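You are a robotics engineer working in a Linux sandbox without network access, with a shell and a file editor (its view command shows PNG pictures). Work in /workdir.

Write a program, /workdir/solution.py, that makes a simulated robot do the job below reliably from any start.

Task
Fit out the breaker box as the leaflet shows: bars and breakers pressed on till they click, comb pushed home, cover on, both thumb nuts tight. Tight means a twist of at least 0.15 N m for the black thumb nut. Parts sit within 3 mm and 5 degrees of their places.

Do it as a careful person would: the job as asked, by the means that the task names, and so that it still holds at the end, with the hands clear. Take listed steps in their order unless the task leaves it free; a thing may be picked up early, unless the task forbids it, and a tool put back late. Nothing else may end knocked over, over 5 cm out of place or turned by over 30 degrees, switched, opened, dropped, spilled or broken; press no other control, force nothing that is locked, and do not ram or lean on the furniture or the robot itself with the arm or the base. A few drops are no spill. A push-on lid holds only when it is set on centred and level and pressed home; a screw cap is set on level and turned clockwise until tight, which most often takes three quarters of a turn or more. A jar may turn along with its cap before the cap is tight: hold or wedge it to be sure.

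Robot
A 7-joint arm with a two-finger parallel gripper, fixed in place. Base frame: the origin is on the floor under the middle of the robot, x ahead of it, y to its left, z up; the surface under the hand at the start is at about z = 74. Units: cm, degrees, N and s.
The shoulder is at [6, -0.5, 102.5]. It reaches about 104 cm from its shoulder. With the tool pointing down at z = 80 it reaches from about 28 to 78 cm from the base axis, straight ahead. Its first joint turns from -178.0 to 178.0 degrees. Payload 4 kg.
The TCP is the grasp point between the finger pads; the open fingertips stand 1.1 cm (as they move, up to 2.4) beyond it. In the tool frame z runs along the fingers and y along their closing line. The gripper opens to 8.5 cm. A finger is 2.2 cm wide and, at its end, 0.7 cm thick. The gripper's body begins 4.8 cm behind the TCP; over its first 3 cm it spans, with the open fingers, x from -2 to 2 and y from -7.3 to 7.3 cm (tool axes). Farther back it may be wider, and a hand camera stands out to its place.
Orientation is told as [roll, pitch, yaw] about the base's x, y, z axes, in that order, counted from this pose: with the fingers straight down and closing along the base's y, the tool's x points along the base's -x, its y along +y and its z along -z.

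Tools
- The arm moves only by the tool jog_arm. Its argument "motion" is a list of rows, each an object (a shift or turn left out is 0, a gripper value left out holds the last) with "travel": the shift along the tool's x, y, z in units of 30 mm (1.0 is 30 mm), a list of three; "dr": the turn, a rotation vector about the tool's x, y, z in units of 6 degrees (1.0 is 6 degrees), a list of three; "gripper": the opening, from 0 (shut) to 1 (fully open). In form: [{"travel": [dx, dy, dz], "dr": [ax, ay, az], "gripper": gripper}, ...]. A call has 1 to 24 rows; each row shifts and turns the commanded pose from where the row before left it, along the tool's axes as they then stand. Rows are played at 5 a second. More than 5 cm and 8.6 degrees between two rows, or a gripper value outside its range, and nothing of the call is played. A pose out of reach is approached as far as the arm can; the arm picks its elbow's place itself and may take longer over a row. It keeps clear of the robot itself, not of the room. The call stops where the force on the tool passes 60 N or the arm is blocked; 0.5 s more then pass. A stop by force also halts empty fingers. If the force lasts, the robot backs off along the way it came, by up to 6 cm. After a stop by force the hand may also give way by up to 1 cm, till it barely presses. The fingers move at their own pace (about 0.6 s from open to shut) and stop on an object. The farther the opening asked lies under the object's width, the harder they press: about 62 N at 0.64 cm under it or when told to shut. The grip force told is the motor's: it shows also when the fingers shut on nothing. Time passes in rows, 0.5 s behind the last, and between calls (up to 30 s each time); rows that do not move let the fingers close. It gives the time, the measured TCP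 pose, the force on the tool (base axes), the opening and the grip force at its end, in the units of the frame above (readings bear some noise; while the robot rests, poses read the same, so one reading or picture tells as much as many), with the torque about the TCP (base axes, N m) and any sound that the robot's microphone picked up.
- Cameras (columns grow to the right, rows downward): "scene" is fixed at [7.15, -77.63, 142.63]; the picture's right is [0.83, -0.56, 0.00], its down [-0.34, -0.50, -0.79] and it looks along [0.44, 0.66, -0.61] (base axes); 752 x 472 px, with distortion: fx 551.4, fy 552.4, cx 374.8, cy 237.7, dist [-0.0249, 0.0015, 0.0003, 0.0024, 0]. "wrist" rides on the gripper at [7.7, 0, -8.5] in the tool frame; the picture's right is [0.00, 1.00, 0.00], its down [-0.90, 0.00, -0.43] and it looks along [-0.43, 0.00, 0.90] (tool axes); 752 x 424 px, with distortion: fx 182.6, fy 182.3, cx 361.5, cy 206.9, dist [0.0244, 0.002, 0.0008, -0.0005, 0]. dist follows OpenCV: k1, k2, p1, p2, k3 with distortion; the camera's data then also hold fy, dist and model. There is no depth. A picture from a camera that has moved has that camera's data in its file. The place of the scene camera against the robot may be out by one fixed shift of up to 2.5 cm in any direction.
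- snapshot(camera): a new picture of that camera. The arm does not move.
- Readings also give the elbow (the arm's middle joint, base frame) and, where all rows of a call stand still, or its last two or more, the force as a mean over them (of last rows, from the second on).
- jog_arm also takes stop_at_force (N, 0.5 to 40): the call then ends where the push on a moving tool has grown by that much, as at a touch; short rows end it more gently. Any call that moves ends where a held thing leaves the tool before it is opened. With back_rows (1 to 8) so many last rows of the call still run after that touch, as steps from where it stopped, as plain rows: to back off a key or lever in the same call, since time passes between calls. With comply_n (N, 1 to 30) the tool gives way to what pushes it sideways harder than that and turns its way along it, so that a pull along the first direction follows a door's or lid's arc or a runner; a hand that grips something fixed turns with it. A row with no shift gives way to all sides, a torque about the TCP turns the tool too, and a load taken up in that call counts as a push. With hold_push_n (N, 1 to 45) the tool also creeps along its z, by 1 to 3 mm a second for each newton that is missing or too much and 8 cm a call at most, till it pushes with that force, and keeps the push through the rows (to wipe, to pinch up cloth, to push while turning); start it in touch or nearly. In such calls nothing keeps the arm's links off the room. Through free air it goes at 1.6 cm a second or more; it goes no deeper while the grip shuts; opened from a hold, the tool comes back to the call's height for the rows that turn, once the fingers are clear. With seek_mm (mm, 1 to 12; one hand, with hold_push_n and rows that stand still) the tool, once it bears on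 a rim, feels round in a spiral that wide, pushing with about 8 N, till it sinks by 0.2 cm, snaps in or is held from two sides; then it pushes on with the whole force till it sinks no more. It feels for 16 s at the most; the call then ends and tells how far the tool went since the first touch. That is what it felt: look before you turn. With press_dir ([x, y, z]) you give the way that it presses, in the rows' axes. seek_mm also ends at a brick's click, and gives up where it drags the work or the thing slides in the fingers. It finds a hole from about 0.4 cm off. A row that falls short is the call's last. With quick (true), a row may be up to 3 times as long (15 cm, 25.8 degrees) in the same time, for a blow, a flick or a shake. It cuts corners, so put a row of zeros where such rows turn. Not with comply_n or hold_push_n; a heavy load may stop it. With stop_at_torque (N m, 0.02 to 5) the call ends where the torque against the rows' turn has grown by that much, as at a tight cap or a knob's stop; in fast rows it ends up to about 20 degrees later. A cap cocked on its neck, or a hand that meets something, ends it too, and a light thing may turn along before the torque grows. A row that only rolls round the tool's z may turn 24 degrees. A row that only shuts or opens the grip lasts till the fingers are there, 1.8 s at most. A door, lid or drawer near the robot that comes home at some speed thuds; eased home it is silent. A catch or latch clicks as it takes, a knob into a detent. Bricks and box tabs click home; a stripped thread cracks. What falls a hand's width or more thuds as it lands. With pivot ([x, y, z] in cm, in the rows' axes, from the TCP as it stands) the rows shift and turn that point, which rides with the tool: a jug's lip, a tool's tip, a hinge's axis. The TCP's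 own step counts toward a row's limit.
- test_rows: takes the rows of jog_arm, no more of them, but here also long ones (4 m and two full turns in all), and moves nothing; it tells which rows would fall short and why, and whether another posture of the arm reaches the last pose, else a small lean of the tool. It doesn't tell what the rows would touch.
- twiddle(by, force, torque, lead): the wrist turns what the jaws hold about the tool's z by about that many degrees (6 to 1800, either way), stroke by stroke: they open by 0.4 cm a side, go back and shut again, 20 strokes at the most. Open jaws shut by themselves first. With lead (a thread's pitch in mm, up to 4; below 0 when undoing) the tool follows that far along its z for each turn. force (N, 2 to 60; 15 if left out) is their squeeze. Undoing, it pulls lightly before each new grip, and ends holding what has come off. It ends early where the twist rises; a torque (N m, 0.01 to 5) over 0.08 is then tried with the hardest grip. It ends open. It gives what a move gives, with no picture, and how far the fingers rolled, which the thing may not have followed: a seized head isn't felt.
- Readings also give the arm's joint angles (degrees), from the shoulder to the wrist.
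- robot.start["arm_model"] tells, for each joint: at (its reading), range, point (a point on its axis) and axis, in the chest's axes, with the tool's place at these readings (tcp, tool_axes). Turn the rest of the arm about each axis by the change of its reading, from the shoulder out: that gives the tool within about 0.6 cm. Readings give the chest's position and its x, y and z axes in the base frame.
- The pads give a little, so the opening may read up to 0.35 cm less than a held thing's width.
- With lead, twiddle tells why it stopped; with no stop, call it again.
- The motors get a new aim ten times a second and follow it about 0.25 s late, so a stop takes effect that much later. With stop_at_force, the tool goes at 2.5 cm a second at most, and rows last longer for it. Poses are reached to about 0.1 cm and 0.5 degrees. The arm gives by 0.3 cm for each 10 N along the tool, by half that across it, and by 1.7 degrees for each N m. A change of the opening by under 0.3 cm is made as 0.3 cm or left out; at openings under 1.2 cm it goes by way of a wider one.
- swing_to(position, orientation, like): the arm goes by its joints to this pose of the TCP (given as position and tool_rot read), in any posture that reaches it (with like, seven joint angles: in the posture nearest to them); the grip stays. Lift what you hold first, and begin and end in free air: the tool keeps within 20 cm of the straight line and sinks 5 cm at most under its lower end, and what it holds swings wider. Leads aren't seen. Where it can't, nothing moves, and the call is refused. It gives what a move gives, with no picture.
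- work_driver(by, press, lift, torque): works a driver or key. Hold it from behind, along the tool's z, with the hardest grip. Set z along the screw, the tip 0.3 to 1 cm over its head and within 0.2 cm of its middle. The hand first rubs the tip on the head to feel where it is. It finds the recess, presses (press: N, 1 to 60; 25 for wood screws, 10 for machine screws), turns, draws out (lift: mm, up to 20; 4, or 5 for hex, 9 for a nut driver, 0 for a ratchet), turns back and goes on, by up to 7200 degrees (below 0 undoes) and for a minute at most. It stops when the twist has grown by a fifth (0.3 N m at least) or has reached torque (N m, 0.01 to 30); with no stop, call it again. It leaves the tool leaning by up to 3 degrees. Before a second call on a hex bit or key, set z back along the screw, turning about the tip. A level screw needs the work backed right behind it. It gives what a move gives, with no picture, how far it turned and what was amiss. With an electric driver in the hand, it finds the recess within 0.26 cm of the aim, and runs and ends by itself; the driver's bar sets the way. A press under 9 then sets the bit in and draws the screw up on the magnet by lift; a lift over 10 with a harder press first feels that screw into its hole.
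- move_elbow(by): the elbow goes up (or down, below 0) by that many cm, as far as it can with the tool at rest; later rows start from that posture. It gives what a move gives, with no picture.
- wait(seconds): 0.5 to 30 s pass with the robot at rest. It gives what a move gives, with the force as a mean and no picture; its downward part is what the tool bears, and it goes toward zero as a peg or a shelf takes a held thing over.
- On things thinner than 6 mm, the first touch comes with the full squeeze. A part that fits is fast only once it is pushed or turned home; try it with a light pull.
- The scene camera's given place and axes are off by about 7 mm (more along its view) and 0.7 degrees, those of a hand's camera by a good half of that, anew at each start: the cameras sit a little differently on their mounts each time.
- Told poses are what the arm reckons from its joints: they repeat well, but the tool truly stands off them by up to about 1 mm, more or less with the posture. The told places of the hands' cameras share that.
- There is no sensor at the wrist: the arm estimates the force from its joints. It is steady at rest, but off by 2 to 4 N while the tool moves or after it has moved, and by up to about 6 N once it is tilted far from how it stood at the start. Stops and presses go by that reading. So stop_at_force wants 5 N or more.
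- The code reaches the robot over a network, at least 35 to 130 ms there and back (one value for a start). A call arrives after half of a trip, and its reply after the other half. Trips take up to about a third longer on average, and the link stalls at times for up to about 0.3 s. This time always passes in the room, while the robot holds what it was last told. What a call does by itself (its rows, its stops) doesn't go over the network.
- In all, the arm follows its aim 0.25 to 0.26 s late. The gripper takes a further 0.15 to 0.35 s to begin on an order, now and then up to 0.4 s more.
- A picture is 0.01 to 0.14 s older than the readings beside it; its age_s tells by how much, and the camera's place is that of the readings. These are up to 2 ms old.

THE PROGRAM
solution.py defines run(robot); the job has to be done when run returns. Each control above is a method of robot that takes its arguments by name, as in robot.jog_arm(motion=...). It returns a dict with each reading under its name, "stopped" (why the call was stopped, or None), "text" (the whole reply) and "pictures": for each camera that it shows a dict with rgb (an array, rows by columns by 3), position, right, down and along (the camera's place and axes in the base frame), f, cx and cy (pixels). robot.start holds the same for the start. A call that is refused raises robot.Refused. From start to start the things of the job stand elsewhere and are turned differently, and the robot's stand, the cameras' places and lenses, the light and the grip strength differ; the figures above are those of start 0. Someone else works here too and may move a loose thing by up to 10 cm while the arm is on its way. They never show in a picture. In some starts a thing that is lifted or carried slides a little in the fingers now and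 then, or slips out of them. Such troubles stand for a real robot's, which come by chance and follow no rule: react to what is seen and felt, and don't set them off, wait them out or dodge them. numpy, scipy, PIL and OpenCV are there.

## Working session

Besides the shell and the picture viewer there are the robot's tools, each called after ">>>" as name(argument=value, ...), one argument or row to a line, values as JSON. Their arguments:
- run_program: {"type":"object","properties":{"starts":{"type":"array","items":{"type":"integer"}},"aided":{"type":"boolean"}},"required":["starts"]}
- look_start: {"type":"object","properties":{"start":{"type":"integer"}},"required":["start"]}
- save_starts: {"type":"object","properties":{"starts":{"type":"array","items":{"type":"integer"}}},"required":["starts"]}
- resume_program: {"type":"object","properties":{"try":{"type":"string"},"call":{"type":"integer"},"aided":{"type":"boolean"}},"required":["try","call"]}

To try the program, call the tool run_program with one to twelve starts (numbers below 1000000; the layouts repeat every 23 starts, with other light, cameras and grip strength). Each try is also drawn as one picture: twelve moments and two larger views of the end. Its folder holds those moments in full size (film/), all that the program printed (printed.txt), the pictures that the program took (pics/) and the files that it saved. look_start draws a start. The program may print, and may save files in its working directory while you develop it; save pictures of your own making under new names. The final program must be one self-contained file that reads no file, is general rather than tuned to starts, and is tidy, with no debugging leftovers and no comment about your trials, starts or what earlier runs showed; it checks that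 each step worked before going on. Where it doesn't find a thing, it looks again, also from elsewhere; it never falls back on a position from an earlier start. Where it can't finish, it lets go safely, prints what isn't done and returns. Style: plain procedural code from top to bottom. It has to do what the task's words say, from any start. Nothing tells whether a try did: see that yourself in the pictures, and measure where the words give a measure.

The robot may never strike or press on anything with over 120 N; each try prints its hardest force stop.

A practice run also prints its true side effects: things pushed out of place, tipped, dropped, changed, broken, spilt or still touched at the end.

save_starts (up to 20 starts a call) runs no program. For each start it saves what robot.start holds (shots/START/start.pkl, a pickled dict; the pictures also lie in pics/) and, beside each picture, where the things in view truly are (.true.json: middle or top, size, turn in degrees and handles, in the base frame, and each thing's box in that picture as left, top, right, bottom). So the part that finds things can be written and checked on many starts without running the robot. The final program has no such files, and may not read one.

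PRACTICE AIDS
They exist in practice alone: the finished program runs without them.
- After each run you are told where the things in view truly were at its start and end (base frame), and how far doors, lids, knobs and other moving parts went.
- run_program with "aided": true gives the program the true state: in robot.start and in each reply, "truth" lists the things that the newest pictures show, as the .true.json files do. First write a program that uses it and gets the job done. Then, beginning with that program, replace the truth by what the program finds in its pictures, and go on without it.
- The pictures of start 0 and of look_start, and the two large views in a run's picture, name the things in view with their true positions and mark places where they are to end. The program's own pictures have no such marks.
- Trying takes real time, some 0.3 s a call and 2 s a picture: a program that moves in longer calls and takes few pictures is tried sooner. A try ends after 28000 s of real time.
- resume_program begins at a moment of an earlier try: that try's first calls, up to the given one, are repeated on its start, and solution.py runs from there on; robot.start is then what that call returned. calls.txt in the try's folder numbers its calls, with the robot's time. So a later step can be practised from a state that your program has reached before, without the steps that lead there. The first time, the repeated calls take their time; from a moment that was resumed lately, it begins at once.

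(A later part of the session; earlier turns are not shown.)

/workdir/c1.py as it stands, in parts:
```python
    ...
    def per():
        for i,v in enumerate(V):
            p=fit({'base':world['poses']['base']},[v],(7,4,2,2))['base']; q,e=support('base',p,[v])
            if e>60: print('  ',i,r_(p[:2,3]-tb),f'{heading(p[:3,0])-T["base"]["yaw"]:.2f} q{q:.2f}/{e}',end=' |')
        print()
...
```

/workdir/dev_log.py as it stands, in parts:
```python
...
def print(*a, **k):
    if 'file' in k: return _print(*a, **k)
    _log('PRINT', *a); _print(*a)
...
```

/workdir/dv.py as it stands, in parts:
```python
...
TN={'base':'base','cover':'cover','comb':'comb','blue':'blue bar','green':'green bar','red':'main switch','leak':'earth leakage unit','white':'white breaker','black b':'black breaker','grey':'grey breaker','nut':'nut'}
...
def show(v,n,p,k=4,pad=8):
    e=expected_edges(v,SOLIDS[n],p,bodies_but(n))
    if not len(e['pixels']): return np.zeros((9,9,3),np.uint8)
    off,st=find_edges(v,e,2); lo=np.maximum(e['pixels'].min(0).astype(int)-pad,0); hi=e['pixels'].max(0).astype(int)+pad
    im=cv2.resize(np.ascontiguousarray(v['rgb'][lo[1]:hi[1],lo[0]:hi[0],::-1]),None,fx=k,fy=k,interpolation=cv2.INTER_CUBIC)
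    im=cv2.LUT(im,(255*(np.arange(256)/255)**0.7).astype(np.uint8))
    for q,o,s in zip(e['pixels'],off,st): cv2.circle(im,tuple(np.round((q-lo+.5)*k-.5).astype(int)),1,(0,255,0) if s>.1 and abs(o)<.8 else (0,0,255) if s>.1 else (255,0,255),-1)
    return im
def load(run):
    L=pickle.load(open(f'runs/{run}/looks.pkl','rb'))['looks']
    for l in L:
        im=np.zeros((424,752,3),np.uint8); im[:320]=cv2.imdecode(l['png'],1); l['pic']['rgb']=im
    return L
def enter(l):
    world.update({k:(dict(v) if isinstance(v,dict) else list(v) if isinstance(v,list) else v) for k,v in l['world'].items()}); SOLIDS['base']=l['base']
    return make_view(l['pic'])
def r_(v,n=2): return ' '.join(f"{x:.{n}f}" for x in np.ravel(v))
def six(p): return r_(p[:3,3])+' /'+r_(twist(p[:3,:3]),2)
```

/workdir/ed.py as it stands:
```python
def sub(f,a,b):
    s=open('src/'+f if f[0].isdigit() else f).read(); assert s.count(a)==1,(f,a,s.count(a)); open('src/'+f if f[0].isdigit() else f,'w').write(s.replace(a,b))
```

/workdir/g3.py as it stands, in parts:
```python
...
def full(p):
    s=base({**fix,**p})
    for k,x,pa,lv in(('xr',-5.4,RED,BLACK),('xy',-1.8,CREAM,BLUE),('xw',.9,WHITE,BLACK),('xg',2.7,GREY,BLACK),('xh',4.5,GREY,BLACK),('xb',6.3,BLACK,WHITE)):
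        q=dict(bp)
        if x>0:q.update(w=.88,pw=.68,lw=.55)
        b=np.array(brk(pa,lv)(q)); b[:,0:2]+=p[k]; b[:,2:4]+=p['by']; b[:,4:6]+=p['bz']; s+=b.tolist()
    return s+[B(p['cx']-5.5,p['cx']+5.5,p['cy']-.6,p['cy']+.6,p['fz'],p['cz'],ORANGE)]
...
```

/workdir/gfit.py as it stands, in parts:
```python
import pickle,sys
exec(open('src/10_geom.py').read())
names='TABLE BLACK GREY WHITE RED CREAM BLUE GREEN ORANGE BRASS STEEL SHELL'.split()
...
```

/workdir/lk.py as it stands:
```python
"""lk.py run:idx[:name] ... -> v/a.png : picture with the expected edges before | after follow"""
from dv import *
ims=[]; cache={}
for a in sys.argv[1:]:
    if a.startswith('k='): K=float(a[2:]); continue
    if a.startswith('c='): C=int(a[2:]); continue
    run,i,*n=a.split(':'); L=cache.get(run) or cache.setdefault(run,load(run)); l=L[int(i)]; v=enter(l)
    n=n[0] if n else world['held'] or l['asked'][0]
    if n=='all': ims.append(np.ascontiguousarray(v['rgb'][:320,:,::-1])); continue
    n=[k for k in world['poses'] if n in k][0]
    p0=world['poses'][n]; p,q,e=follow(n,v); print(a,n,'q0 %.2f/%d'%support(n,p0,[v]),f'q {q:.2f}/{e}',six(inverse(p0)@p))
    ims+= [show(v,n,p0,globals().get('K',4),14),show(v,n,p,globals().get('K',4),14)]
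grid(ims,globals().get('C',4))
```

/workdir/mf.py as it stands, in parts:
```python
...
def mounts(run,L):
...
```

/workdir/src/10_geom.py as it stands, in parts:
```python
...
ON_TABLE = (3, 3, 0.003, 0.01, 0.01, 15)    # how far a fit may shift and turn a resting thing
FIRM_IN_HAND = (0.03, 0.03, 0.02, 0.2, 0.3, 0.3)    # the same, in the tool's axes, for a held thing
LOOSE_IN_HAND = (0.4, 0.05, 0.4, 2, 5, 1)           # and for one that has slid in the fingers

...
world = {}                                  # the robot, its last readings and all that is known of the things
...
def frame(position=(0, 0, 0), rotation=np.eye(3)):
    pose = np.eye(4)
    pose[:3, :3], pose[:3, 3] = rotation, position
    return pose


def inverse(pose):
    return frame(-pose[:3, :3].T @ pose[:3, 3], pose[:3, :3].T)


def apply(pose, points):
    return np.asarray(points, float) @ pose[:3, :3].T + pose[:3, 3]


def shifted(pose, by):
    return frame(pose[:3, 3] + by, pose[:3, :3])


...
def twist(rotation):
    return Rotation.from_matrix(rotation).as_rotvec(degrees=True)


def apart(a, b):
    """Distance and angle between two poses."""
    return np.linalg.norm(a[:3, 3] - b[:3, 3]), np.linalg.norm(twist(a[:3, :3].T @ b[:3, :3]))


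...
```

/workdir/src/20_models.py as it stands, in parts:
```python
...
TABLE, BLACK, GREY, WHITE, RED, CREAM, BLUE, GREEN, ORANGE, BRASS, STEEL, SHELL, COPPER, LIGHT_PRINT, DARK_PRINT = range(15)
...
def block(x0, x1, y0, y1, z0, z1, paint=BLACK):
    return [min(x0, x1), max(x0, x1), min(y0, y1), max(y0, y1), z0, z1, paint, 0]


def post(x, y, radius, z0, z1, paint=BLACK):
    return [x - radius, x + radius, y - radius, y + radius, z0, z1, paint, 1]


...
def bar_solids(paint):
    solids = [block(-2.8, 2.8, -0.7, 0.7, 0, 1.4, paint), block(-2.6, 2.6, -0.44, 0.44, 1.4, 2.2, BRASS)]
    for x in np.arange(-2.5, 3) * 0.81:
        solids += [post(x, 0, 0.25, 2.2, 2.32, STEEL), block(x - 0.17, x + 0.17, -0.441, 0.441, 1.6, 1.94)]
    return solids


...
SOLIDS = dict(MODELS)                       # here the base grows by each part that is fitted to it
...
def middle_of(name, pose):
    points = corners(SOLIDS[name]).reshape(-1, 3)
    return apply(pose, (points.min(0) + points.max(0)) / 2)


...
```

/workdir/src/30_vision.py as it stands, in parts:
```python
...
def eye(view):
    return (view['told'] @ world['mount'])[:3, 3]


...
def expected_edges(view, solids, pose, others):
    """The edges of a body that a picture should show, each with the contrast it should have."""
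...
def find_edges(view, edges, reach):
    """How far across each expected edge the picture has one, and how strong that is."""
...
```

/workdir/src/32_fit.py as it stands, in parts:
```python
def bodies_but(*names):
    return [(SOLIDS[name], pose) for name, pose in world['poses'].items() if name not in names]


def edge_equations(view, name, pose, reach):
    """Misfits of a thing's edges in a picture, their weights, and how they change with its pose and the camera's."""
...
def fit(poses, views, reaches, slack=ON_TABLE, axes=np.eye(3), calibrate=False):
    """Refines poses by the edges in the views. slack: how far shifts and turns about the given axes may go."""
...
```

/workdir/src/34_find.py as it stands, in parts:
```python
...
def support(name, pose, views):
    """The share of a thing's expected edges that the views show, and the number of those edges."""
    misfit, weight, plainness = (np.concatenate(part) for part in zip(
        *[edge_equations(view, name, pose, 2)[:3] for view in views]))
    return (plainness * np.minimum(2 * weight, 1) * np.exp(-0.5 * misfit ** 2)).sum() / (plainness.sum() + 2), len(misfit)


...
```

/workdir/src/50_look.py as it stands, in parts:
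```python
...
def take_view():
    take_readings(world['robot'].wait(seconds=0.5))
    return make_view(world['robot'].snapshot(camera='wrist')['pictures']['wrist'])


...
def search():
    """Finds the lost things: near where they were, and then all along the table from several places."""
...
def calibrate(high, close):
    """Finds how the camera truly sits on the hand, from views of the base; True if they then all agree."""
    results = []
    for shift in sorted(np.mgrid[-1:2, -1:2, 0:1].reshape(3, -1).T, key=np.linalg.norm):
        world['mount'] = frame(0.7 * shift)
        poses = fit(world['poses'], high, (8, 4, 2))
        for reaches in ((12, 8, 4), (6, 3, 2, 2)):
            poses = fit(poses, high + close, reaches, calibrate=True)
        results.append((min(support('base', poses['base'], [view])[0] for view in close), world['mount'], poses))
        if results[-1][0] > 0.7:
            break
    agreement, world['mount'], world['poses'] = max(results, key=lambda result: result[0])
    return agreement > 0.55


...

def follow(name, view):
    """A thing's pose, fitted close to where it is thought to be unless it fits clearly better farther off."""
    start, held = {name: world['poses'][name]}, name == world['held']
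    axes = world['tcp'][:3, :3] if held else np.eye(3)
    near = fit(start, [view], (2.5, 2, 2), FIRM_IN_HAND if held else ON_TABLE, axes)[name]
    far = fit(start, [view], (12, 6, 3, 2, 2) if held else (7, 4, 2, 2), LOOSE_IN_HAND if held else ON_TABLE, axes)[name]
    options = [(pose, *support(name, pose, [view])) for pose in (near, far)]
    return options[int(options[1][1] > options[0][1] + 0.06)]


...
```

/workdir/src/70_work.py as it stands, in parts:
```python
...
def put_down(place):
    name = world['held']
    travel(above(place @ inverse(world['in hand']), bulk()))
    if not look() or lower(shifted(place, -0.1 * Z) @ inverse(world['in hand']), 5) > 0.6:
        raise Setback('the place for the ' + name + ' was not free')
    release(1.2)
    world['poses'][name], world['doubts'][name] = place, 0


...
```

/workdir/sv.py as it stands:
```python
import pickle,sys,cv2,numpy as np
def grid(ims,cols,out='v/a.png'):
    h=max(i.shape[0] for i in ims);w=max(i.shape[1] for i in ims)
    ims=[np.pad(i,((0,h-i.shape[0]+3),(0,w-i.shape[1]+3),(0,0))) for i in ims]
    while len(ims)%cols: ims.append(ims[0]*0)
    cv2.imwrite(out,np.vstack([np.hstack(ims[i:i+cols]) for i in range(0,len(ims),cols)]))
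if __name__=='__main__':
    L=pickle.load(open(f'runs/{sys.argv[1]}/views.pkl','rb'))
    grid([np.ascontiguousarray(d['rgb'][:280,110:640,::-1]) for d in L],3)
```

```bash
cd /workdir && export OMP_NUM_THREADS=1 OPENBLAS_NUM_THREADS=1; python3 - <<'E'
from ed import sub
sub('50_look.py',"frame(0.7 * shift)","frame(0.8 * shift)")
E
cat > m5.py <<'E'
from mf import *
import dv
def terr(l,n,p):
    key={v:k for k,v in TN.items()}[n.replace('first ','').replace('second ','')]; c=apply(p,[0,0,1.1]) if 'bar' in n else middle_of(n,p) if n!='base' else apply(p,[0,0,3.8])
    ts=[t for t in l['truth'] if key in t['name']]
    return c-min(ts,key=lambda t:np.linalg.norm(c-t['centre']))['centre'] if ts else np.full(3,np.nan)
if __name__=='__main__':
  for run in sys.argv[1:]:
    L=load(run); m=mounts(run,L)
    for i,l in enumerate(L):
        n=l['world']['held']
        if not n or l['asked'] is None: continue
        v=enter(l); world['mount']=m; p=world['poses'][n]; A=world['tcp'][:3,:3]
        near=fit({n:p},[v],(2.5,2,2),FIRM_IN_HAND,A)[n]; far=fit({n:p},[v],(12,6,3,2,2),LOOSE_IN_HAND,A)[n]
        print(run[-2:],i,n[:5],f"w{world['width']:.1f}",' | '.join('%.2f/%d '%support(n,x,[v])+r_(A.T@terr(l,n,x))+' '+r_(twist(A.T@x[:3,:3]@p[:3,:3].T@A),0) for x in (p,near,far)))
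E
(python3 m5.py 023_start{23,43} & python3 m5.py 023_start{44,32} > /tmp/o2; wait; cat /tmp/o2)
```

```text
23 15 blue  w5.6 0.68/122 0.06 -0.06 0.01 0 -0 -0 | 0.88/120 0.01 -0.10 0.00 0 0 -0 | 0.90/116 -0.07 -0.10 0.11 -0 0 -0
23 17 blue  w5.6 0.78/70 -0.06 -0.04 -0.04 0 -0 -0 | 0.81/70 -0.07 -0.07 -0.03 -0 0 0 | 0.87/73 -0.16 -0.08 0.09 -1 0 -0
23 19 blue  w1.4 0.56/75 -0.12 0.02 0.06 0 -0 0 | 0.80/72 -0.11 0.09 0.07 0 0 0 | 0.83/73 -0.15 0.08 0.15 1 0 0
23 20 blue  w1.4 0.75/79 -0.09 0.03 0.02 -0 0 0 | 0.81/79 -0.08 0.06 0.03 0 0 0 | 0.82/78 -0.11 0.05 0.08 0 0 -0
23 22 green w2.2 0.38/85 -0.09 0.00 -0.59 -0 0 0 | 0.46/82 -0.11 -0.02 -0.59 0 0 -0 | 0.91/86 -0.08 -0.04 0.02 0 -3 -0
23 23 green w2.2 0.44/74 -0.50 -0.08 -0.07 0 0 -0 | 0.64/82 -0.49 0.01 -0.06 0 0 0 | 0.69/82 -0.48 0.01 -0.07 2 1 0
23 28 green w1.4 0.53/60 -0.10 -0.03 0.07 -0 0 0 | 0.88/63 -0.08 0.04 0.08 0 -0 0 | 0.91/67 -0.08 0.03 0.09 1 0 1
23 29 green w1.4 0.78/68 -0.08 0.04 0.04 -0 -0 0 | 0.88/72 -0.08 0.07 0.04 0 0 0 | 0.89/72 -0.09 0.07 0.05 0 0 0
43 16 blue  w5.6 0.74/116 -0.00 -0.04 0.01 0 0 0 | 0.80/117 0.01 -0.07 0.02 -0 0 -0 | 0.84/109 -0.08 -0.08 0.18 -1 2 -0
43 18 blue  w5.6 0.49/103 0.07 -0.03 0.02 0 -0 0 | 0.78/106 0.02 0.01 0.00 0 0 0 | 0.85/105 -0.12 0.03 0.17 1 -1 1
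43 20 blue  w1.4 0.30/63 -0.14 0.03 0.03 -0 -0 0 | 0.67/77 -0.08 0.12 0.05 0 -0 0 | 0.75/78 -0.09 0.13 0.12 1 -0 1
43 21 blue  w1.4 0.28/61 -0.80 -0.00 -0.21 0 0 0 | 0.39/66 -0.77 0.01 -0.20 0 -0 -0 | 0.54/63 -0.99 0.03 0.17 0 -1 0
43 22 blue  w1.4 0.27/69 -0.84 0.09 -0.22 0 -0 0 | 0.29/68 -0.83 0.08 -0.22 0 -0 -0 | 0.53/70 -0.61 0.09 -0.22 0 0 -0
43 24 blue  w1.4 0.32/74 0.11 -0.03 0.00 0 -0 -0 | 0.36/73 0.09 -0.04 -0.01 -0 0 0 | 0.80/74 -0.17 -0.07 0.03 -1 0 0
43 35 blue  w1.4 0.62/69 -0.11 0.01 -0.06 0 0 0 | 0.74/71 -0.07 -0.01 -0.05 -0 -0 0 | 0.79/73 -0.12 -0.01 0.06 -0 -0 0
43 36 blue  w1.4 0.53/77 -0.17 -0.01 -0.05 -0 0 0 | 0.71/77 -0.11 -0.02 -0.03 -0 -0 0 | 0.84/70 -0.16 -0.02 0.11 -1 -0 0
43 38 green w5.6 0.68/75 0.05 0.05 -0.01 -0 -0 0 | 0.78/74 0.03 0.00 -0.01 0 -0 -0 | 0.83/77 -0.09 -0.02 0.16 0 -0 -0
43 40 green w5.6 0.72/70 -0.12 0.03 -0.01 -0 -0 0 | 0.78/69 -0.14 0.00 -0.01 -0 0 -0 | 0.58/42 0.14 0.20 -0.42 1 8 0
43 42 green w1.4 0.32/64 -0.15 0.01 0.04 0 0 0 | 0.44/73 -0.10 0.03 0.05 0 -0 0 | 0.84/72 0.04 0.10 -0.00 2 1 0
43 43 green w1.4 0.50/70 -0.03 0.01 -0.11 0 -0 0 | 0.70/69 -0.03 0.06 -0.10 0 0 0 | 0.83/80 -0.12 0.08 0.03 2 -0 -1
44 15 blue  w5.6 0.70/59 -0.01 -0.00 -0.13 0 0 0 | 0.79/62 0.01 -0.04 -0.12 -0 -0 0 | 0.82/63 -0.09 -0.05 0.02 -0 -0 -0
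44 18 blue  w1.4 0.41/70 -0.06 0.00 0.02 -0 -0 -0 | 0.82/80 -0.04 0.10 0.03 0 -0 0 | 0.86/87 -0.05 0.10 0.08 2 0 0
44 19 blue  w1.4 0.82/80 -0.13 0.04 0.00 0 -0 0 | 0.82/76 -0.12 0.05 0.01 0 -0 -0 | 0.84/74 -0.16 0.04 0.06 1 -0 -1
44 21 green w2.2 0.41/68 -0.05 -0.04 -0.08 0 0 -0 | 0.86/68 0.04 0.01 -0.05 0 -0 -0 | 0.92/68 0.05 0.02 -0.01 1 -0 0
44 23 green w5.6 0.72/59 -0.04 -0.01 0.02 -0 -0 0 | 0.85/59 -0.07 -0.04 0.01 -0 0 0 | 0.86/57 -0.11 -0.05 0.04 -1 0 -0
44 25 green w1.4 0.62/69 -0.06 0.02 -0.03 -0 0 -0 | 0.85/72 -0.02 0.05 -0.02 0 -0 0 | 0.85/71 0.01 0.05 -0.03 1 0 0
44 26 green w1.4 0.85/76 -0.06 0.07 0.03 0 -0 0 | 0.85/76 -0.06 0.07 0.04 0 0 -0 | 0.84/68 -0.08 0.06 0.06 1 0 -0
32 15 blue  w2.2 0.35/70 0.22 -0.01 0.03 -0 0 -0 | 0.57/71 0.19 0.05 0.02 0 -0 -0 | 0.92/74 0.02 0.05 -0.01 1 0 0
32 17 blue  w5.6 0.27/74 0.03 0.04 0.10 -0 -0 0 | 0.32/75 0.06 0.07 0.12 0 -0 -0 | 0.88/76 -0.24 0.12 0.14 1 -0 0
32 19 blue  w1.4 0.51/79 0.00 -0.01 0.03 -0 -0 0 | 0.74/79 -0.05 -0.07 0.02 -0 0 -0 | 0.80/78 -0.17 -0.07 0.15 -1 0 -0
32 20 blue  w1.4 0.72/79 -0.04 -0.06 0.01 -0 0 -0 | 0.79/79 -0.08 -0.07 -0.00 -0 0 0 | 0.84/79 -0.18 -0.07 0.09 0 0 -0
32 22 green w5.6 0.67/69 -0.09 0.02 -0.07 0 -0 0 | 0.74/66 -0.11 0.06 -0.07 0 0 0 | 0.86/69 -0.27 0.08 0.11 0 -1 1
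32 24 green w1.4 0.39/74 -0.01 -0.03 -0.02 0 0 0 | 0.81/73 -0.08 -0.10 -0.03 -0 0 -0 | 0.85/77 -0.16 -0.10 0.05 -1 0 -0
32 25 green w1.4 0.73/74 -0.02 -0.07 -0.03 -0 -0 -0 | 0.86/76 -0.07 -0.05 -0.03 -0 0 0 | 0.90/78 -0.16 -0.05 0.08 -0 0 1
```

```bash
cd /workdir && export OMP_NUM_THREADS=1 OPENBLAS_NUM_THREADS=1; python3 - <<'E'
from ed import sub
sub('10_geom.py',"""FIRM_IN_HAND = (0.03, 0.03, 0.02, 0.2, 0.3, 0.3)    # the same, in the tool's axes, for a held thing
LOOSE_IN_HAND = (0.4, 0.05, 0.4, 2, 5, 1)           # and for one that has slid in the fingers""","""FIRM_IN_HAND = (0.3, 0.1, 0.005, 0.2, 0.2, 0.3)     # the same, in the tool's axes, for a held thing
LOOSE_IN_HAND = (0.5, 0.1, 0.5, 1, 5, 1)            # and for one that has slid in the fingers""")
sub('20_models.py',"""[block(-2.8, 2.8, -0.7, 0.7, 0, 1.4, paint), block(-2.6, 2.6, -0.44, 0.44, 1.4, 2.2, BRASS)]
    for x in np.arange(-2.5, 3) * 0.81:
        solids += [post(x, 0, 0.25, 2.2, 2.32, STEEL), block(x - 0.17, x + 0.17, -0.441, 0.441, 1.6, 1.94)]""","""[block(-2.78, 2.78, -0.7, 0.7, 0, 1.38, paint), block(-2.58, 2.58, -0.44, 0.44, 1.38, 2.18, BRASS)]
    for x in np.arange(-2.5, 3) * 0.805:
        solids += [post(x, 0, 0.24, 2.18, 2.32, STEEL), block(x - 0.17, x + 0.17, -0.441, 0.441, 1.59, 1.93)]""")
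sub('m5.py',"(2.5,2,2),FIRM","(5,3,2,2),FIRM")
E
(python3 m5.py 023_start{23,43} & python3 m5.py 023_start{44,32} > /tmp/o2; wait; cat /tmp/o2) | awk -F'|' '{print substr($1,1,16) substr($1,17,9) "|" $2 "|" $3}'; python3 lk.py 023_start23:22 023_start23:23 023_start32:17 023_start32:22; grep -v find runs/023_start23/log.txt | sed -n '/look#22/,/look#28/p' | cut -c1-180
```

```text
23 15 blue  w5.6 0.72/141| 0.87/136 0.02 -0.11 0.01 0 0 -0 | 0.87/134 -0.01 -0.11 0.04 0 0 -0
23 17 blue  w5.6 0.81/74 | 0.85/75 -0.08 -0.08 -0.04 -0 0 -0 | 0.87/78 -0.13 -0.09 0.03 -0 0 -0
23 19 blue  w1.4 0.59/75 | 0.84/70 -0.10 0.11 0.06 0 0 0 | 0.85/70 -0.13 0.10 0.10 0 -0 0
23 20 blue  w1.4 0.78/78 | 0.83/78 -0.08 0.06 0.02 -0 0 -0 | 0.83/77 -0.06 0.06 0.01 -0 0 -0
23 22 green w2.2 0.36/85 | 0.51/78 -0.36 -0.03 -0.59 0 0 -0 | 0.91/85 -0.03 -0.06 -0.04 0 -3 -0
23 23 green w2.2 0.45/72 | 0.66/81 -0.46 0.02 -0.07 0 -0 0 | 0.67/82 -0.32 0.03 -0.25 0 1 0
23 28 green w1.4 0.54/61 | 0.90/67 -0.07 0.06 0.07 0 -0 0 | 0.89/70 -0.03 0.05 0.01 0 0 0
23 29 green w1.4 0.78/68 | 0.89/72 -0.08 0.08 0.04 0 0 0 | 0.89/72 -0.04 0.08 -0.02 0 0 0
43 16 blue  w5.6 0.71/125| 0.81/126 0.03 -0.09 0.01 -0 0 0 | 0.85/115 -0.04 -0.09 0.13 -0 2 0
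43 18 blue  w5.6 0.49/103| 0.85/101 -0.01 0.06 0.02 0 -0 0 | 0.85/106 -0.09 0.05 0.13 0 -1 0
43 20 blue  w1.4 0.30/64 | 0.76/76 -0.03 0.15 0.03 0 -0 0 | 0.76/77 -0.07 0.15 0.07 0 -0 0
43 21 blue  w1.4 0.32/62 | 0.57/63 -0.64 0.03 -0.21 0 -0 -0 | 0.55/61 -0.96 0.05 0.12 -0 -1 0
43 22 blue  w1.4 0.29/69 | 0.54/69 -0.61 0.08 -0.22 0 0 -0 | 0.56/68 -0.57 0.09 -0.28 0 1 -0
43 24 blue  w1.4 0.33/72 | 0.81/72 -0.15 -0.08 0.00 -0 0 0 | 0.82/69 -0.13 -0.08 -0.02 -0 0 0
43 35 blue  w1.4 0.62/68 | 0.78/70 -0.02 -0.01 -0.06 -0 -0 0 | 0.79/71 -0.07 -0.02 0.00 0 -0 0
43 36 blue  w1.4 0.56/75 | 0.81/77 -0.04 -0.03 -0.05 -0 -0 0 | 0.82/77 -0.12 -0.02 0.04 -0 -0 0
43 38 green w5.6 0.69/67 | 0.79/73 0.03 -0.02 -0.01 0 -0 -0 | 0.81/75 -0.03 -0.02 0.10 0 -0 -0
43 40 green w5.6 0.71/72 | 0.80/73 -0.16 -0.01 -0.01 0 -0 -0 | 0.65/79 -0.18 0.72 0.02 1 -1 0
43 42 green w1.4 0.33/64 | 0.81/75 -0.02 0.14 0.04 0 0 -0 | 0.84/74 0.03 0.13 -0.01 1 1 -0
43 43 green w1.4 0.47/69 | 0.79/72 -0.02 0.10 -0.11 0 -0 -0 | 0.84/79 -0.06 0.10 -0.05 1 -0 -1
44 15 blue  w5.6 0.75/62 | 0.81/63 0.02 -0.06 -0.13 -0 -0 0 | 0.81/65 -0.05 -0.06 -0.05 -0 -0 0
44 18 blue  w1.4 0.41/70 | 0.86/84 -0.02 0.12 0.02 0 0 -0 | 0.86/86 -0.04 0.12 0.04 1 -0 -0
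44 19 blue  w1.4 0.82/80 | 0.82/76 -0.11 0.05 0.00 0 -0 -0 | 0.83/74 -0.13 0.04 0.01 1 -0 -1
44 21 green w2.2 0.34/72 | 0.92/70 0.10 0.03 -0.08 0 -0 -0 | 0.92/69 0.09 0.04 -0.07 0 -0 -0
44 23 green w5.6 0.67/60 | 0.86/58 -0.10 -0.05 0.02 -0 -0 0 | 0.87/57 -0.07 -0.05 -0.02 -0 0 0
44 25 green w1.4 0.64/69 | 0.84/72 0.01 0.06 -0.03 0 -0 -0 | 0.85/68 0.04 0.06 -0.09 0 -0 -0
44 26 green w1.4 0.85/75 | 0.85/74 -0.06 0.07 0.03 0 0 -0 | 0.85/70 -0.03 0.06 -0.00 1 1 -0
32 15 blue  w2.2 0.42/70 | 0.91/73 0.01 0.05 0.03 0 -0 -0 | 0.92/73 0.07 0.05 -0.08 0 0 -0
32 17 blue  w5.6 0.27/74 | 0.90/79 -0.22 0.13 0.10 -0 -0 0 | 0.89/79 -0.20 0.13 0.08 0 -0 0
32 19 blue  w1.4 0.51/78 | 0.81/77 -0.10 -0.09 0.03 0 0 -0 | 0.82/77 -0.12 -0.09 0.07 0 0 -0
32 20 blue  w1.4 0.70/79 | 0.84/78 -0.13 -0.07 0.01 0 0 0 | 0.84/78 -0.14 -0.07 0.03 0 0 0
32 22 green w5.6 0.64/69 | 0.84/69 -0.14 0.09 -0.07 -0 -0 0 | 0.87/70 -0.25 0.10 0.07 -0 -1 0
32 24 green w1.4 0.37/75 | 0.83/80 -0.12 -0.12 -0.02 0 0 -0 | 0.84/80 -0.11 -0.12 -0.03 0 0 -0
32 25 green w1.4 0.71/78 | 0.87/75 -0.10 -0.04 -0.03 -0 0 0 | 0.91/77 -0.12 -0.05 0.02 -0 0 1
023_start23:22 green bar q0 0.33/85 q 0.91/85 -0.08 -0.52 0.07 /-0.13 0.12 2.83
023_start23:23 green bar q0 0.48/75 q 0.66/81 -0.02 -0.00 -0.09 /0.00 -0.18 0.02
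023_start32:17 blue bar q0 0.26/73 q 0.72/80 -0.65 -0.05 0.18 /-0.09 -0.84 0.64
023_start32:22 green bar q0 0.68/70 q 0.85/69 0.08 -0.03 0.02 /-0.01 -0.11 -0.08
 121   198 look#22 True green bar* q0.75/62 d[0.31 -0.52 0.05 /0.0 0.3 -8.3] err[-0.24 -0.33 0.07 0]
 122   202 lower 0.73 F 1 0 2 xy 0.02 0.07
 122   202 PRINT Trying again: the place for the green bar was not free
 127   210 look#23 True green bar* q0.72/64 d[-0.01 -0.01 -0.08 /-0.0 -0.0 -0.0] err[-0.12 0.46 0.14 -0]
 128   215 lower 0.74 F 1 -0 2 xy -0.06 -0.04
 128   215 PRINT Trying again: the place for the green bar was not free
 131   219 STOP stopped in row 10: the held thing left the tool; the commanded pose is now the measured one [] [59.2, 27.23, 86.53] [19.7, 50.6, -13.1, 63.0, 7.9, 69.6, -45.6] [0.7
 131   219 heard thud F [0.7, -0.2, 0.1]
 131   219 PRINT Trying again: it slipped out of the fingers
 131   219 SEARCH ['green bar']
 142   226 GRIP green bar w1.4 at 59 26 77 t0 r-67 > seat t0 r-75
 146   231 look#27 True green bar q0.88/78 d[-0.07 -0.08 -0.00 /-0.0 0.0 0.0] err[-0.06 -0.05 -0.00 0]
 148   237 lower -0.04 F 0 0 1 xy -0.01 0.01
 149   238 shut 1.41
 153   244 look#28 True green bar* q0.69/30 d[0.02 -0.03 -0.02 /-0.2 -0.1 -0.2] err[0.01 0.08 -0.09 0] | base q0.84/319 d[0.01 -0.00 0.00 /-0.0 -0.0 -0.1] err[-0.07 -0.01 0.00 0]
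```

View /workdir/v/a.png

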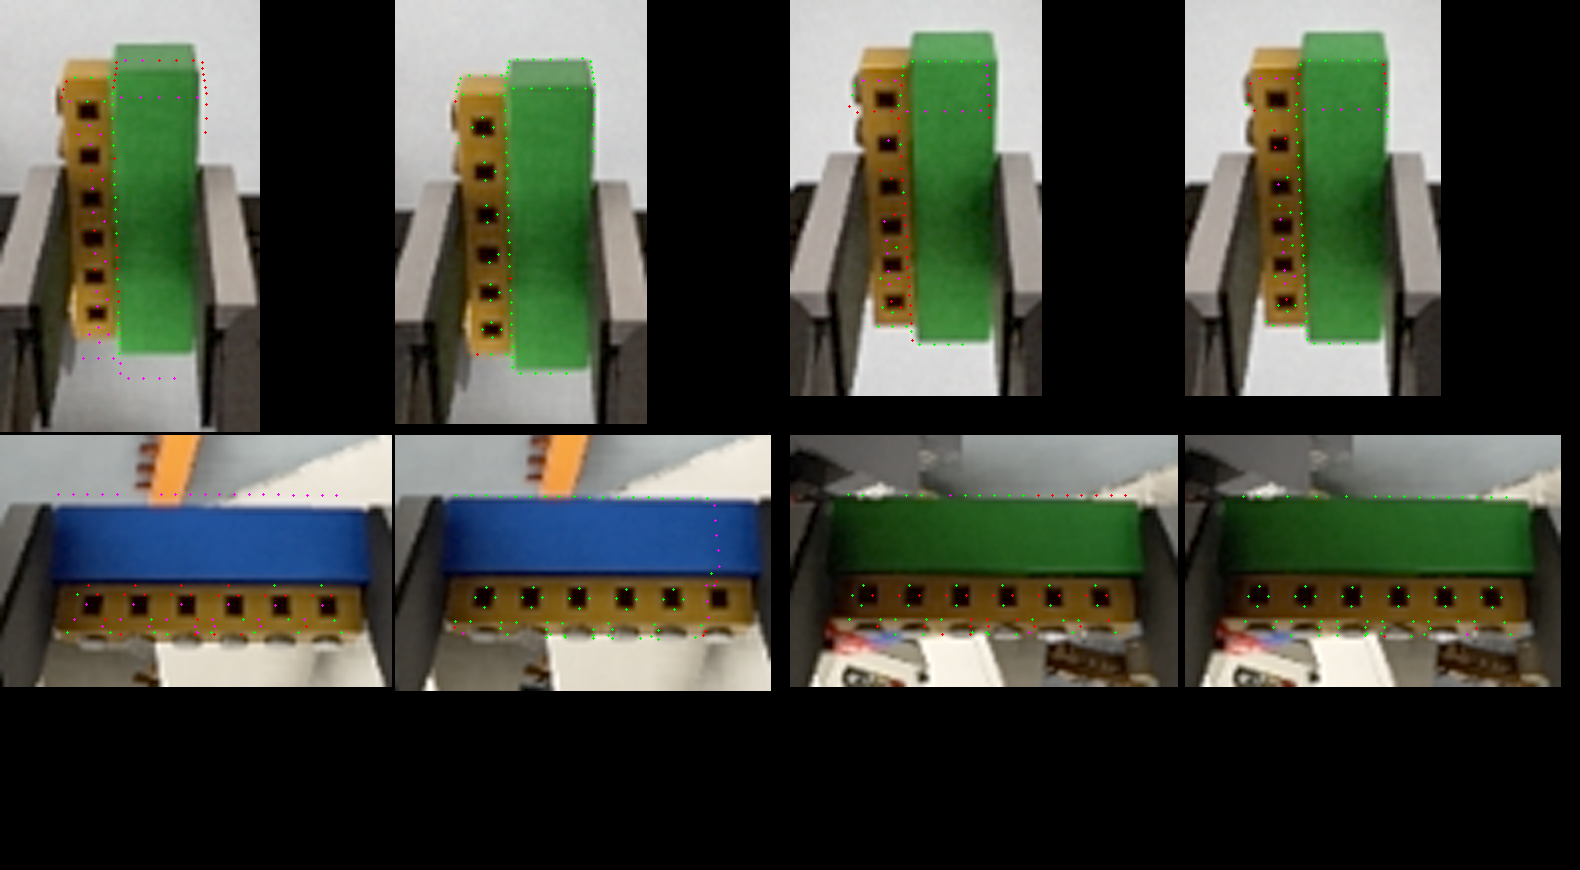

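```bash
cd /workdir && export OMP_NUM_THREADS=1 OPENBLAS_NUM_THREADS=1; python3 - <<'E'
from ed import sub
s=open('src/50_look.py').read()
a=s.index('def follow(')
s=s[:a]+'''def follow(name, view, enough):
    """A thing's pose, support and count of edges in a view: where it is thought to be, unless it fits clearly better nearby."""
    pose, held = world['poses'][name], name == world['held']
    axes = world['tcp'][:3, :3] if held else np.eye(3)
    first = fit({name: pose}, [view], (4, 3, 2, 2), FIRM_IN_HAND if held else ON_TABLE, axes)[name]
    options = [(first, *support(name, first, [view]))]
    if options[0][1] < enough:
        for shift in 0.45 * (np.mgrid[-1:2, 0:1, 0:4] if held else np.mgrid[-1:2, -1:2, 0:1]).reshape(3, -1).T:
            other = fit({name: shifted(pose, axes @ shift)}, [view], (4, 3, 2, 2), LOOSE_IN_HAND if held else ON_TABLE, axes)[name]
            quality, edges = support(name, other, [view])
            if quality > max(options[0][1] + 0.08, 0.4) and edges > 0.7 * options[0][2]:
                options.append((other, quality, edges))
    return max(options, key=lambda option: option[1])


def look(*names):
    """Refines the poses of the held thing, the named ones and those nearby.

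    Returns False if one was not where it had been; it has then been searched for.
    """
    view, poses, held = take_view(), world['poses'], world['held']
    if held:
        poses[held] = follow(held, view, 0.78)[0]
        world['in hand'] = inverse(world['tcp']) @ poses[held]
    for name, pose in list(poses.items()):
        if name != held and (name in names or np.hypot(*(pose - world['tcp'])[:2, 3]) < 18):
            fitted, quality, edges = follow(name, view, 0.72 if name in names else 0.45)
            least = (0.42 if name in names else 0.25 * (edges > 60)) * 0.6 ** world['doubts'].get(name, 0)
            if quality < least:
                world['lost'].append(name)
                world['doubts'][name] = world['doubts'].get(name, 0) + 1
            elif name in names or quality > 0.6 and edges > 60:
                poses[name] = fitted
    if not world['lost']:
        return True
    search()
    return False
'''
open('src/50_look.py','w').write(s)
sub('70_work.py',"inverse(world['in hand']), 5) > 0.6:","inverse(world['in hand']), 5) > 1.25:")
sub('lk.py',"follow(n,v);","follow(n,v,.78);")
E
cat > m6.py <<'E'
from m5 import *
import collections
Q=collections.defaultdict(list)
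for run in sys.argv[1:]:
    L=load(run); m=mounts(run,L); t0=time.time(); k=0
    for i,l in enumerate(L):
        if l['asked'] is None: continue
        v=enter(l); world['mount']=m; k+=1
        for n,p in list(world['poses'].items()):
            named=n in l['asked'] or n==world['held']
            if named or np.hypot(*(p-world['tcp'])[:2,3])<18:
                f,q,e=follow(n,v,.78 if n==world['held'] else .72 if named else .45); er=terr(l,n,f)
                if n==world['held']: world['poses'][n]=f
                if e>60 or named:
                    Q[n.replace('first ','').replace('second ','')+('*' if n==world['held'] else '')].append(q)
                    if q<.33 or ((q>.6 or named) and np.abs(er).max()>.35): print(run[-2:],i,n,named,f'q{q:.2f}/{e}',r_(er),'moved',r_(apart(p,f)))
    print('per look',(time.time()-t0)/k)
for n,q in Q.items(): print(n,len(q),r_(np.percentile(q,[0,10,50,90])))
E
(python3 m6.py 023_start{23,43} & python3 m6.py 023_start{44,32} > /tmp/o2; wait; cat /tmp/o2)
```

```text
per look 0.24533629417419434
43 24 second grey breaker False q0.27/132 -0.06 0.01 0.05 moved 0.01 0.49
43 35 second grey breaker False q0.30/134 -0.05 -0.01 0.05 moved 0.04 0.61
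43 36 base True q0.58/425 -0.06 -0.63 0.00 moved 0.55 0.35
43 36 second grey breaker False q0.25/157 -0.06 0.01 0.05 moved 0.02 0.39
per look 0.593851113319397
comb 12 0.58 0.58 0.73 0.80
blue bar 7 0.65 0.69 0.84 0.88
blue bar* 12 0.75 0.76 0.81 0.85
grey breaker 15 0.25 0.29 0.61 0.79
base 12 0.58 0.68 0.79 0.82
green bar 7 0.71 0.74 0.82 0.88
green bar* 8 0.79 0.79 0.85 0.92
earth leakage unit 2 0.82 0.82 0.83 0.84
white breaker 1 0.78 0.78 0.78 0.78
main switch 3 0.43 0.47 0.64 0.64
per look 0.40797218909630406
per look 0.34426156679789227
blue bar 6 0.79 0.82 0.86 0.87
grey breaker 11 0.63 0.64 0.69 0.85
blue bar* 7 0.81 0.81 0.84 0.90
white breaker 4 0.83 0.84 0.86 0.87
black breaker 1 0.58 0.58 0.58 0.58
comb 10 0.55 0.65 0.73 0.80
earth leakage unit 2 0.84 0.84 0.84 0.85
base 8 0.69 0.70 0.74 0.81
green bar 5 0.73 0.73 0.77 0.89
green bar* 7 0.83 0.83 0.85 0.89
```

```bash
cd /workdir && export OMP_NUM_THREADS=1 OPENBLAS_NUM_THREADS=1; python3 lk.py k=2.5 c=2 023_start43:36:base 023_start43:36:"second grey"
```

```text
023_start43:36:base base q0 0.44/432 q 0.57/427 0.54 -0.01 0.00 /-0.00 0.00 0.36
023_start43:36:second grey second grey breaker q0 0.17/155 q 0.23/157 -0.03 -0.03 0.00 /0.00 -0.00 0.47
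```

View /workdir/v/a.png

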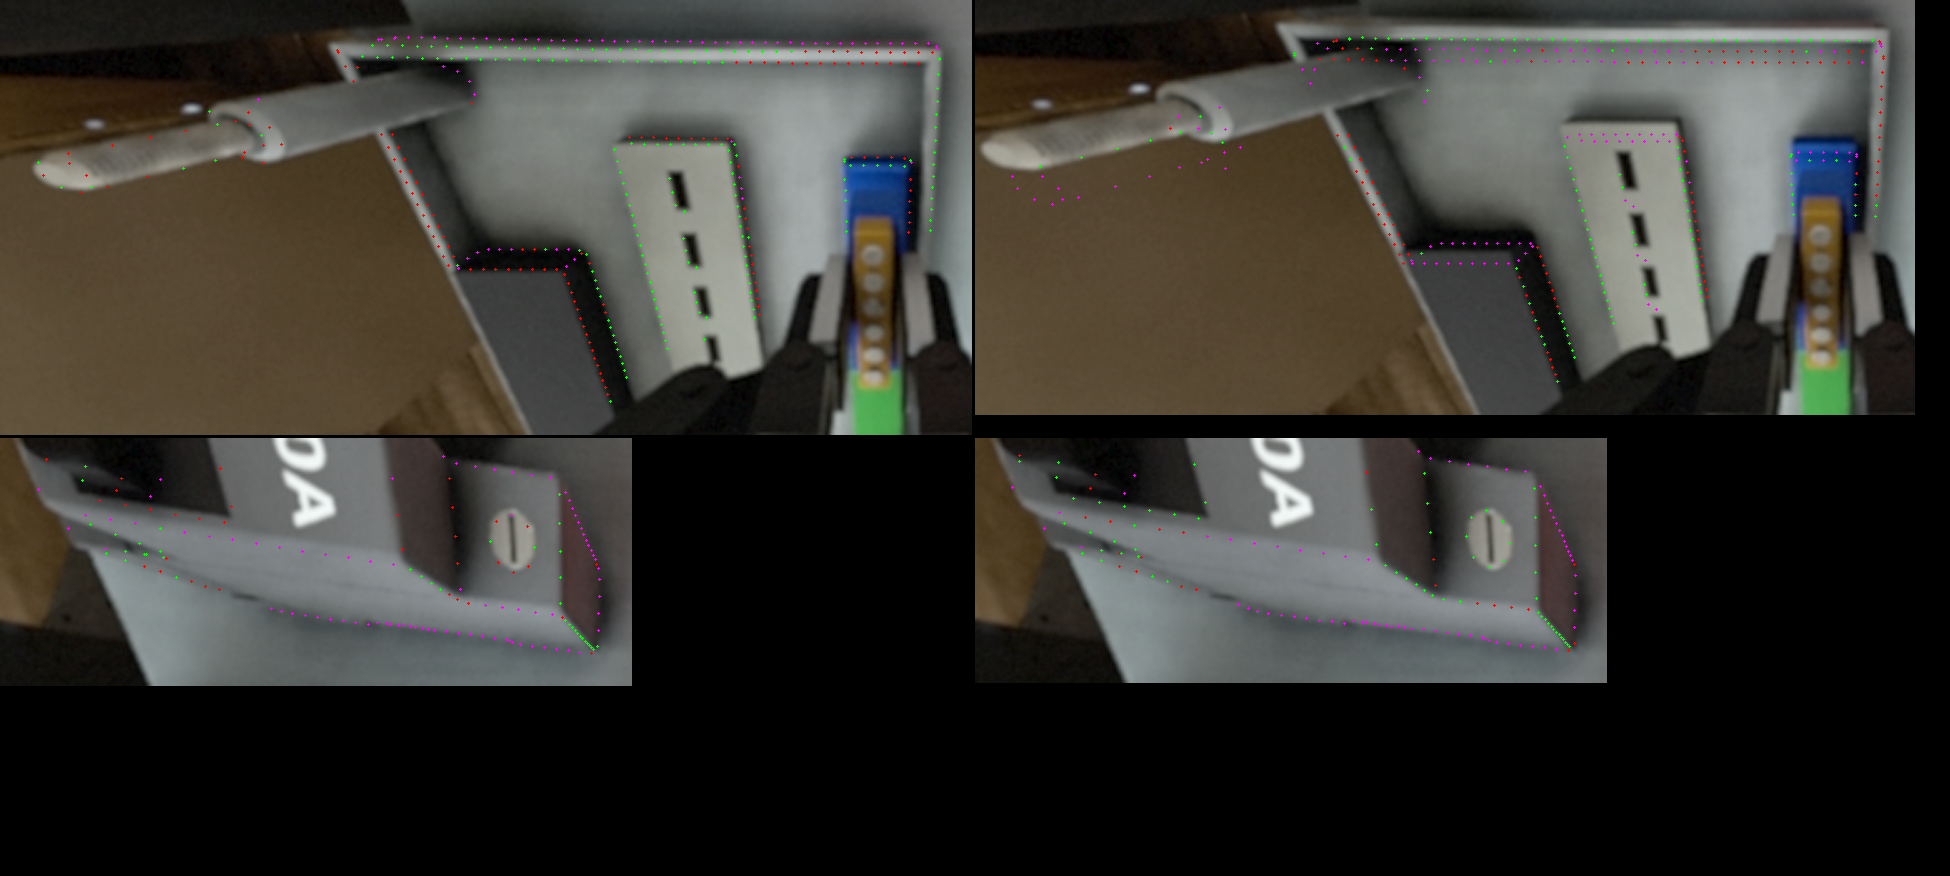

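```bash
cd /workdir && export OMP_NUM_THREADS=1 OPENBLAS_NUM_THREADS=1; cat > z.py <<'E'
from dv import *
L=load('023_start43'); v=enter(L[36]); p0=world['poses']['base']; p=follow('base',v,.78)[0]; ims=[]
for x in (fit({'base':p0},[v],(4,3,2,2))['base'],p):
    mis,w,pl,_=edge_equations(v,'base',x,2); e=expected_edges(v,SOLIDS['base'],x,bodies_but('base')); loc=apply(inverse(x),e['points']); g=np.minimum(2*w,1)*np.exp(-.5*mis**2)
    print(six(inverse(p0)@x),len(mis),pl.sum(),(pl*g).sum())
    for nm,k in (('shelf',(loc[:,1]<-4)&(loc[:,1]>-7.75)&(loc[:,2]<2.1)&(abs(loc[:,0])<7.7)),('rail',(abs(loc[:,1])<1.8)&(abs(loc[:,0])<8.3)),('wall',(abs(loc[:,0])>10.6)|(abs(loc[:,1])>7.65)),('stud',loc[:,2]>2.1),('seat',(loc[:,1]>5)&(loc[:,1]<7.3)&(abs(loc[:,0])<8))):
        print('  ',nm,k.sum(),'%.0f %.0f'%(pl[k].sum(),(pl*g)[k].sum()))
    ims.append(show(v,'base',x,4))
grid(ims[:1],1)
E
python3 z.py
```

```text
-0.04 0.01 0.00 /-0.00 0.00 0.27 430 199.26026976131436 97.18074018847997
   shelf 67 33 19
   rail 90 34 30
   wall 222 105 30
   stud 29 11 5
   seat 22 14 13
0.54 -0.01 0.00 /-0.00 0.00 0.36 427 199.01185732838323 114.91763152854287
   shelf 63 31 13
   rail 86 32 16
   wall 228 110 76
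   stud 29 11 3
   seat 22 14 6
```

View /workdir/v/a.png

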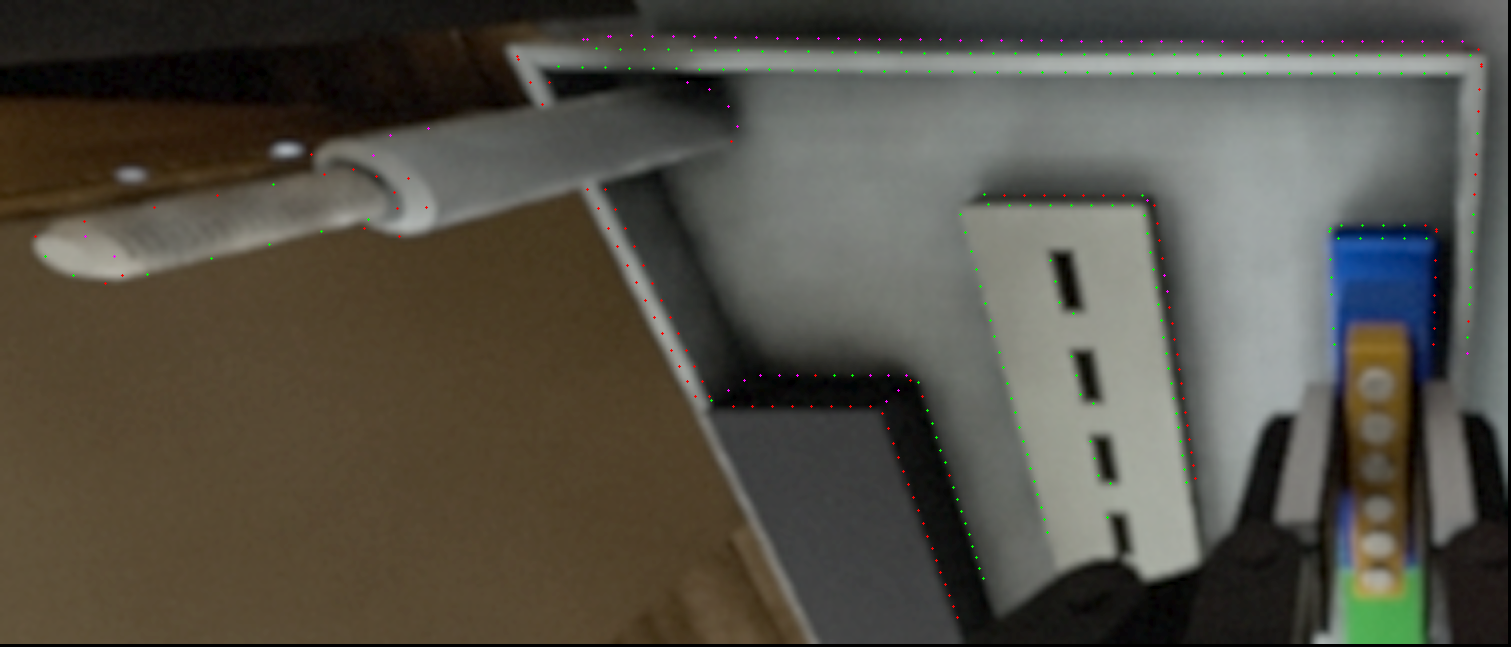

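```bash
cd /workdir && export OMP_NUM_THREADS=1 OPENBLAS_NUM_THREADS=1; cat > z.py <<'E'
from dv import *
L=load('023_start43'); v=enter(L[36]); x=fit({'base':world['poses']['base']},[v],(4,3,2,2))['base']
e=expected_edges(v,SOLIDS['base'],x,bodies_but('base')); loc=apply(inverse(x),e['points']); off,st=find_edges(v,e,2)
k=(abs(loc[:,1])<.3)&(abs(loc[:,0])<8); print(np.c_[loc[k],e['pixels'][k],off[k],st[k]].round(2)[:14]); print(SOLIDS['base'][3], len(SOLIDS['base']))
E
python3 z.py
```

```text
[[-7.0700e+00 -2.4000e-01  1.4200e+00  2.7603e+02  1.9762e+02  4.0000e-02
   1.0900e+00]
 [-6.6000e+00 -2.4000e-01  1.4200e+00  2.7725e+02  2.0300e+02  5.0000e-02
   1.1900e+00]
 [-6.1300e+00 -2.4000e-01  1.4200e+00  2.7844e+02  2.0823e+02  1.8000e-01
   1.1700e+00]
 [-5.9000e+00  0.0000e+00  1.4200e+00  2.8197e+02  2.1080e+02  1.7000e-01
   1.1000e+00]
 [-4.8700e+00 -2.4000e-01  1.4200e+00  2.8149e+02  2.2172e+02 -8.0000e-02
   1.0200e+00]
 [-4.4000e+00 -2.4000e-01  1.4200e+00  2.8255e+02  2.2645e+02  1.0000e-01
   1.2300e+00]
 [-3.9300e+00 -2.4000e-01  1.4200e+00  2.8358e+02  2.3106e+02  9.0000e-02
   1.1500e+00]
 [-3.7000e+00 -0.0000e+00  1.4200e+00  2.8686e+02  2.3333e+02 -5.0000e-02
   1.1300e+00]
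 [-2.6700e+00 -2.4000e-01  1.4200e+00  2.8624e+02  2.4300e+02 -1.0000e-01
   1.0100e+00]
 [-2.2000e+00 -2.4000e-01  1.4200e+00  2.8717e+02  2.4720e+02  2.0000e-02
   1.2000e+00]
 [-1.7300e+00 -2.4000e-01  1.4200e+00  2.8808e+02  2.5130e+02 -4.0000e-02
   1.1500e+00]
 [-1.5000e+00 -0.0000e+00  1.4200e+00  2.9114e+02  2.5333e+02 -2.0000e-01
   1.1300e+00]
 [-4.7000e-01 -2.4000e-01  1.4200e+00  2.9042e+02  2.6196e+02 -6.0000e-02
   8.4000e-01]]
[-7.3  -5.9  -0.24  0.24  1.4   1.42  1.    0.  ] 24
```

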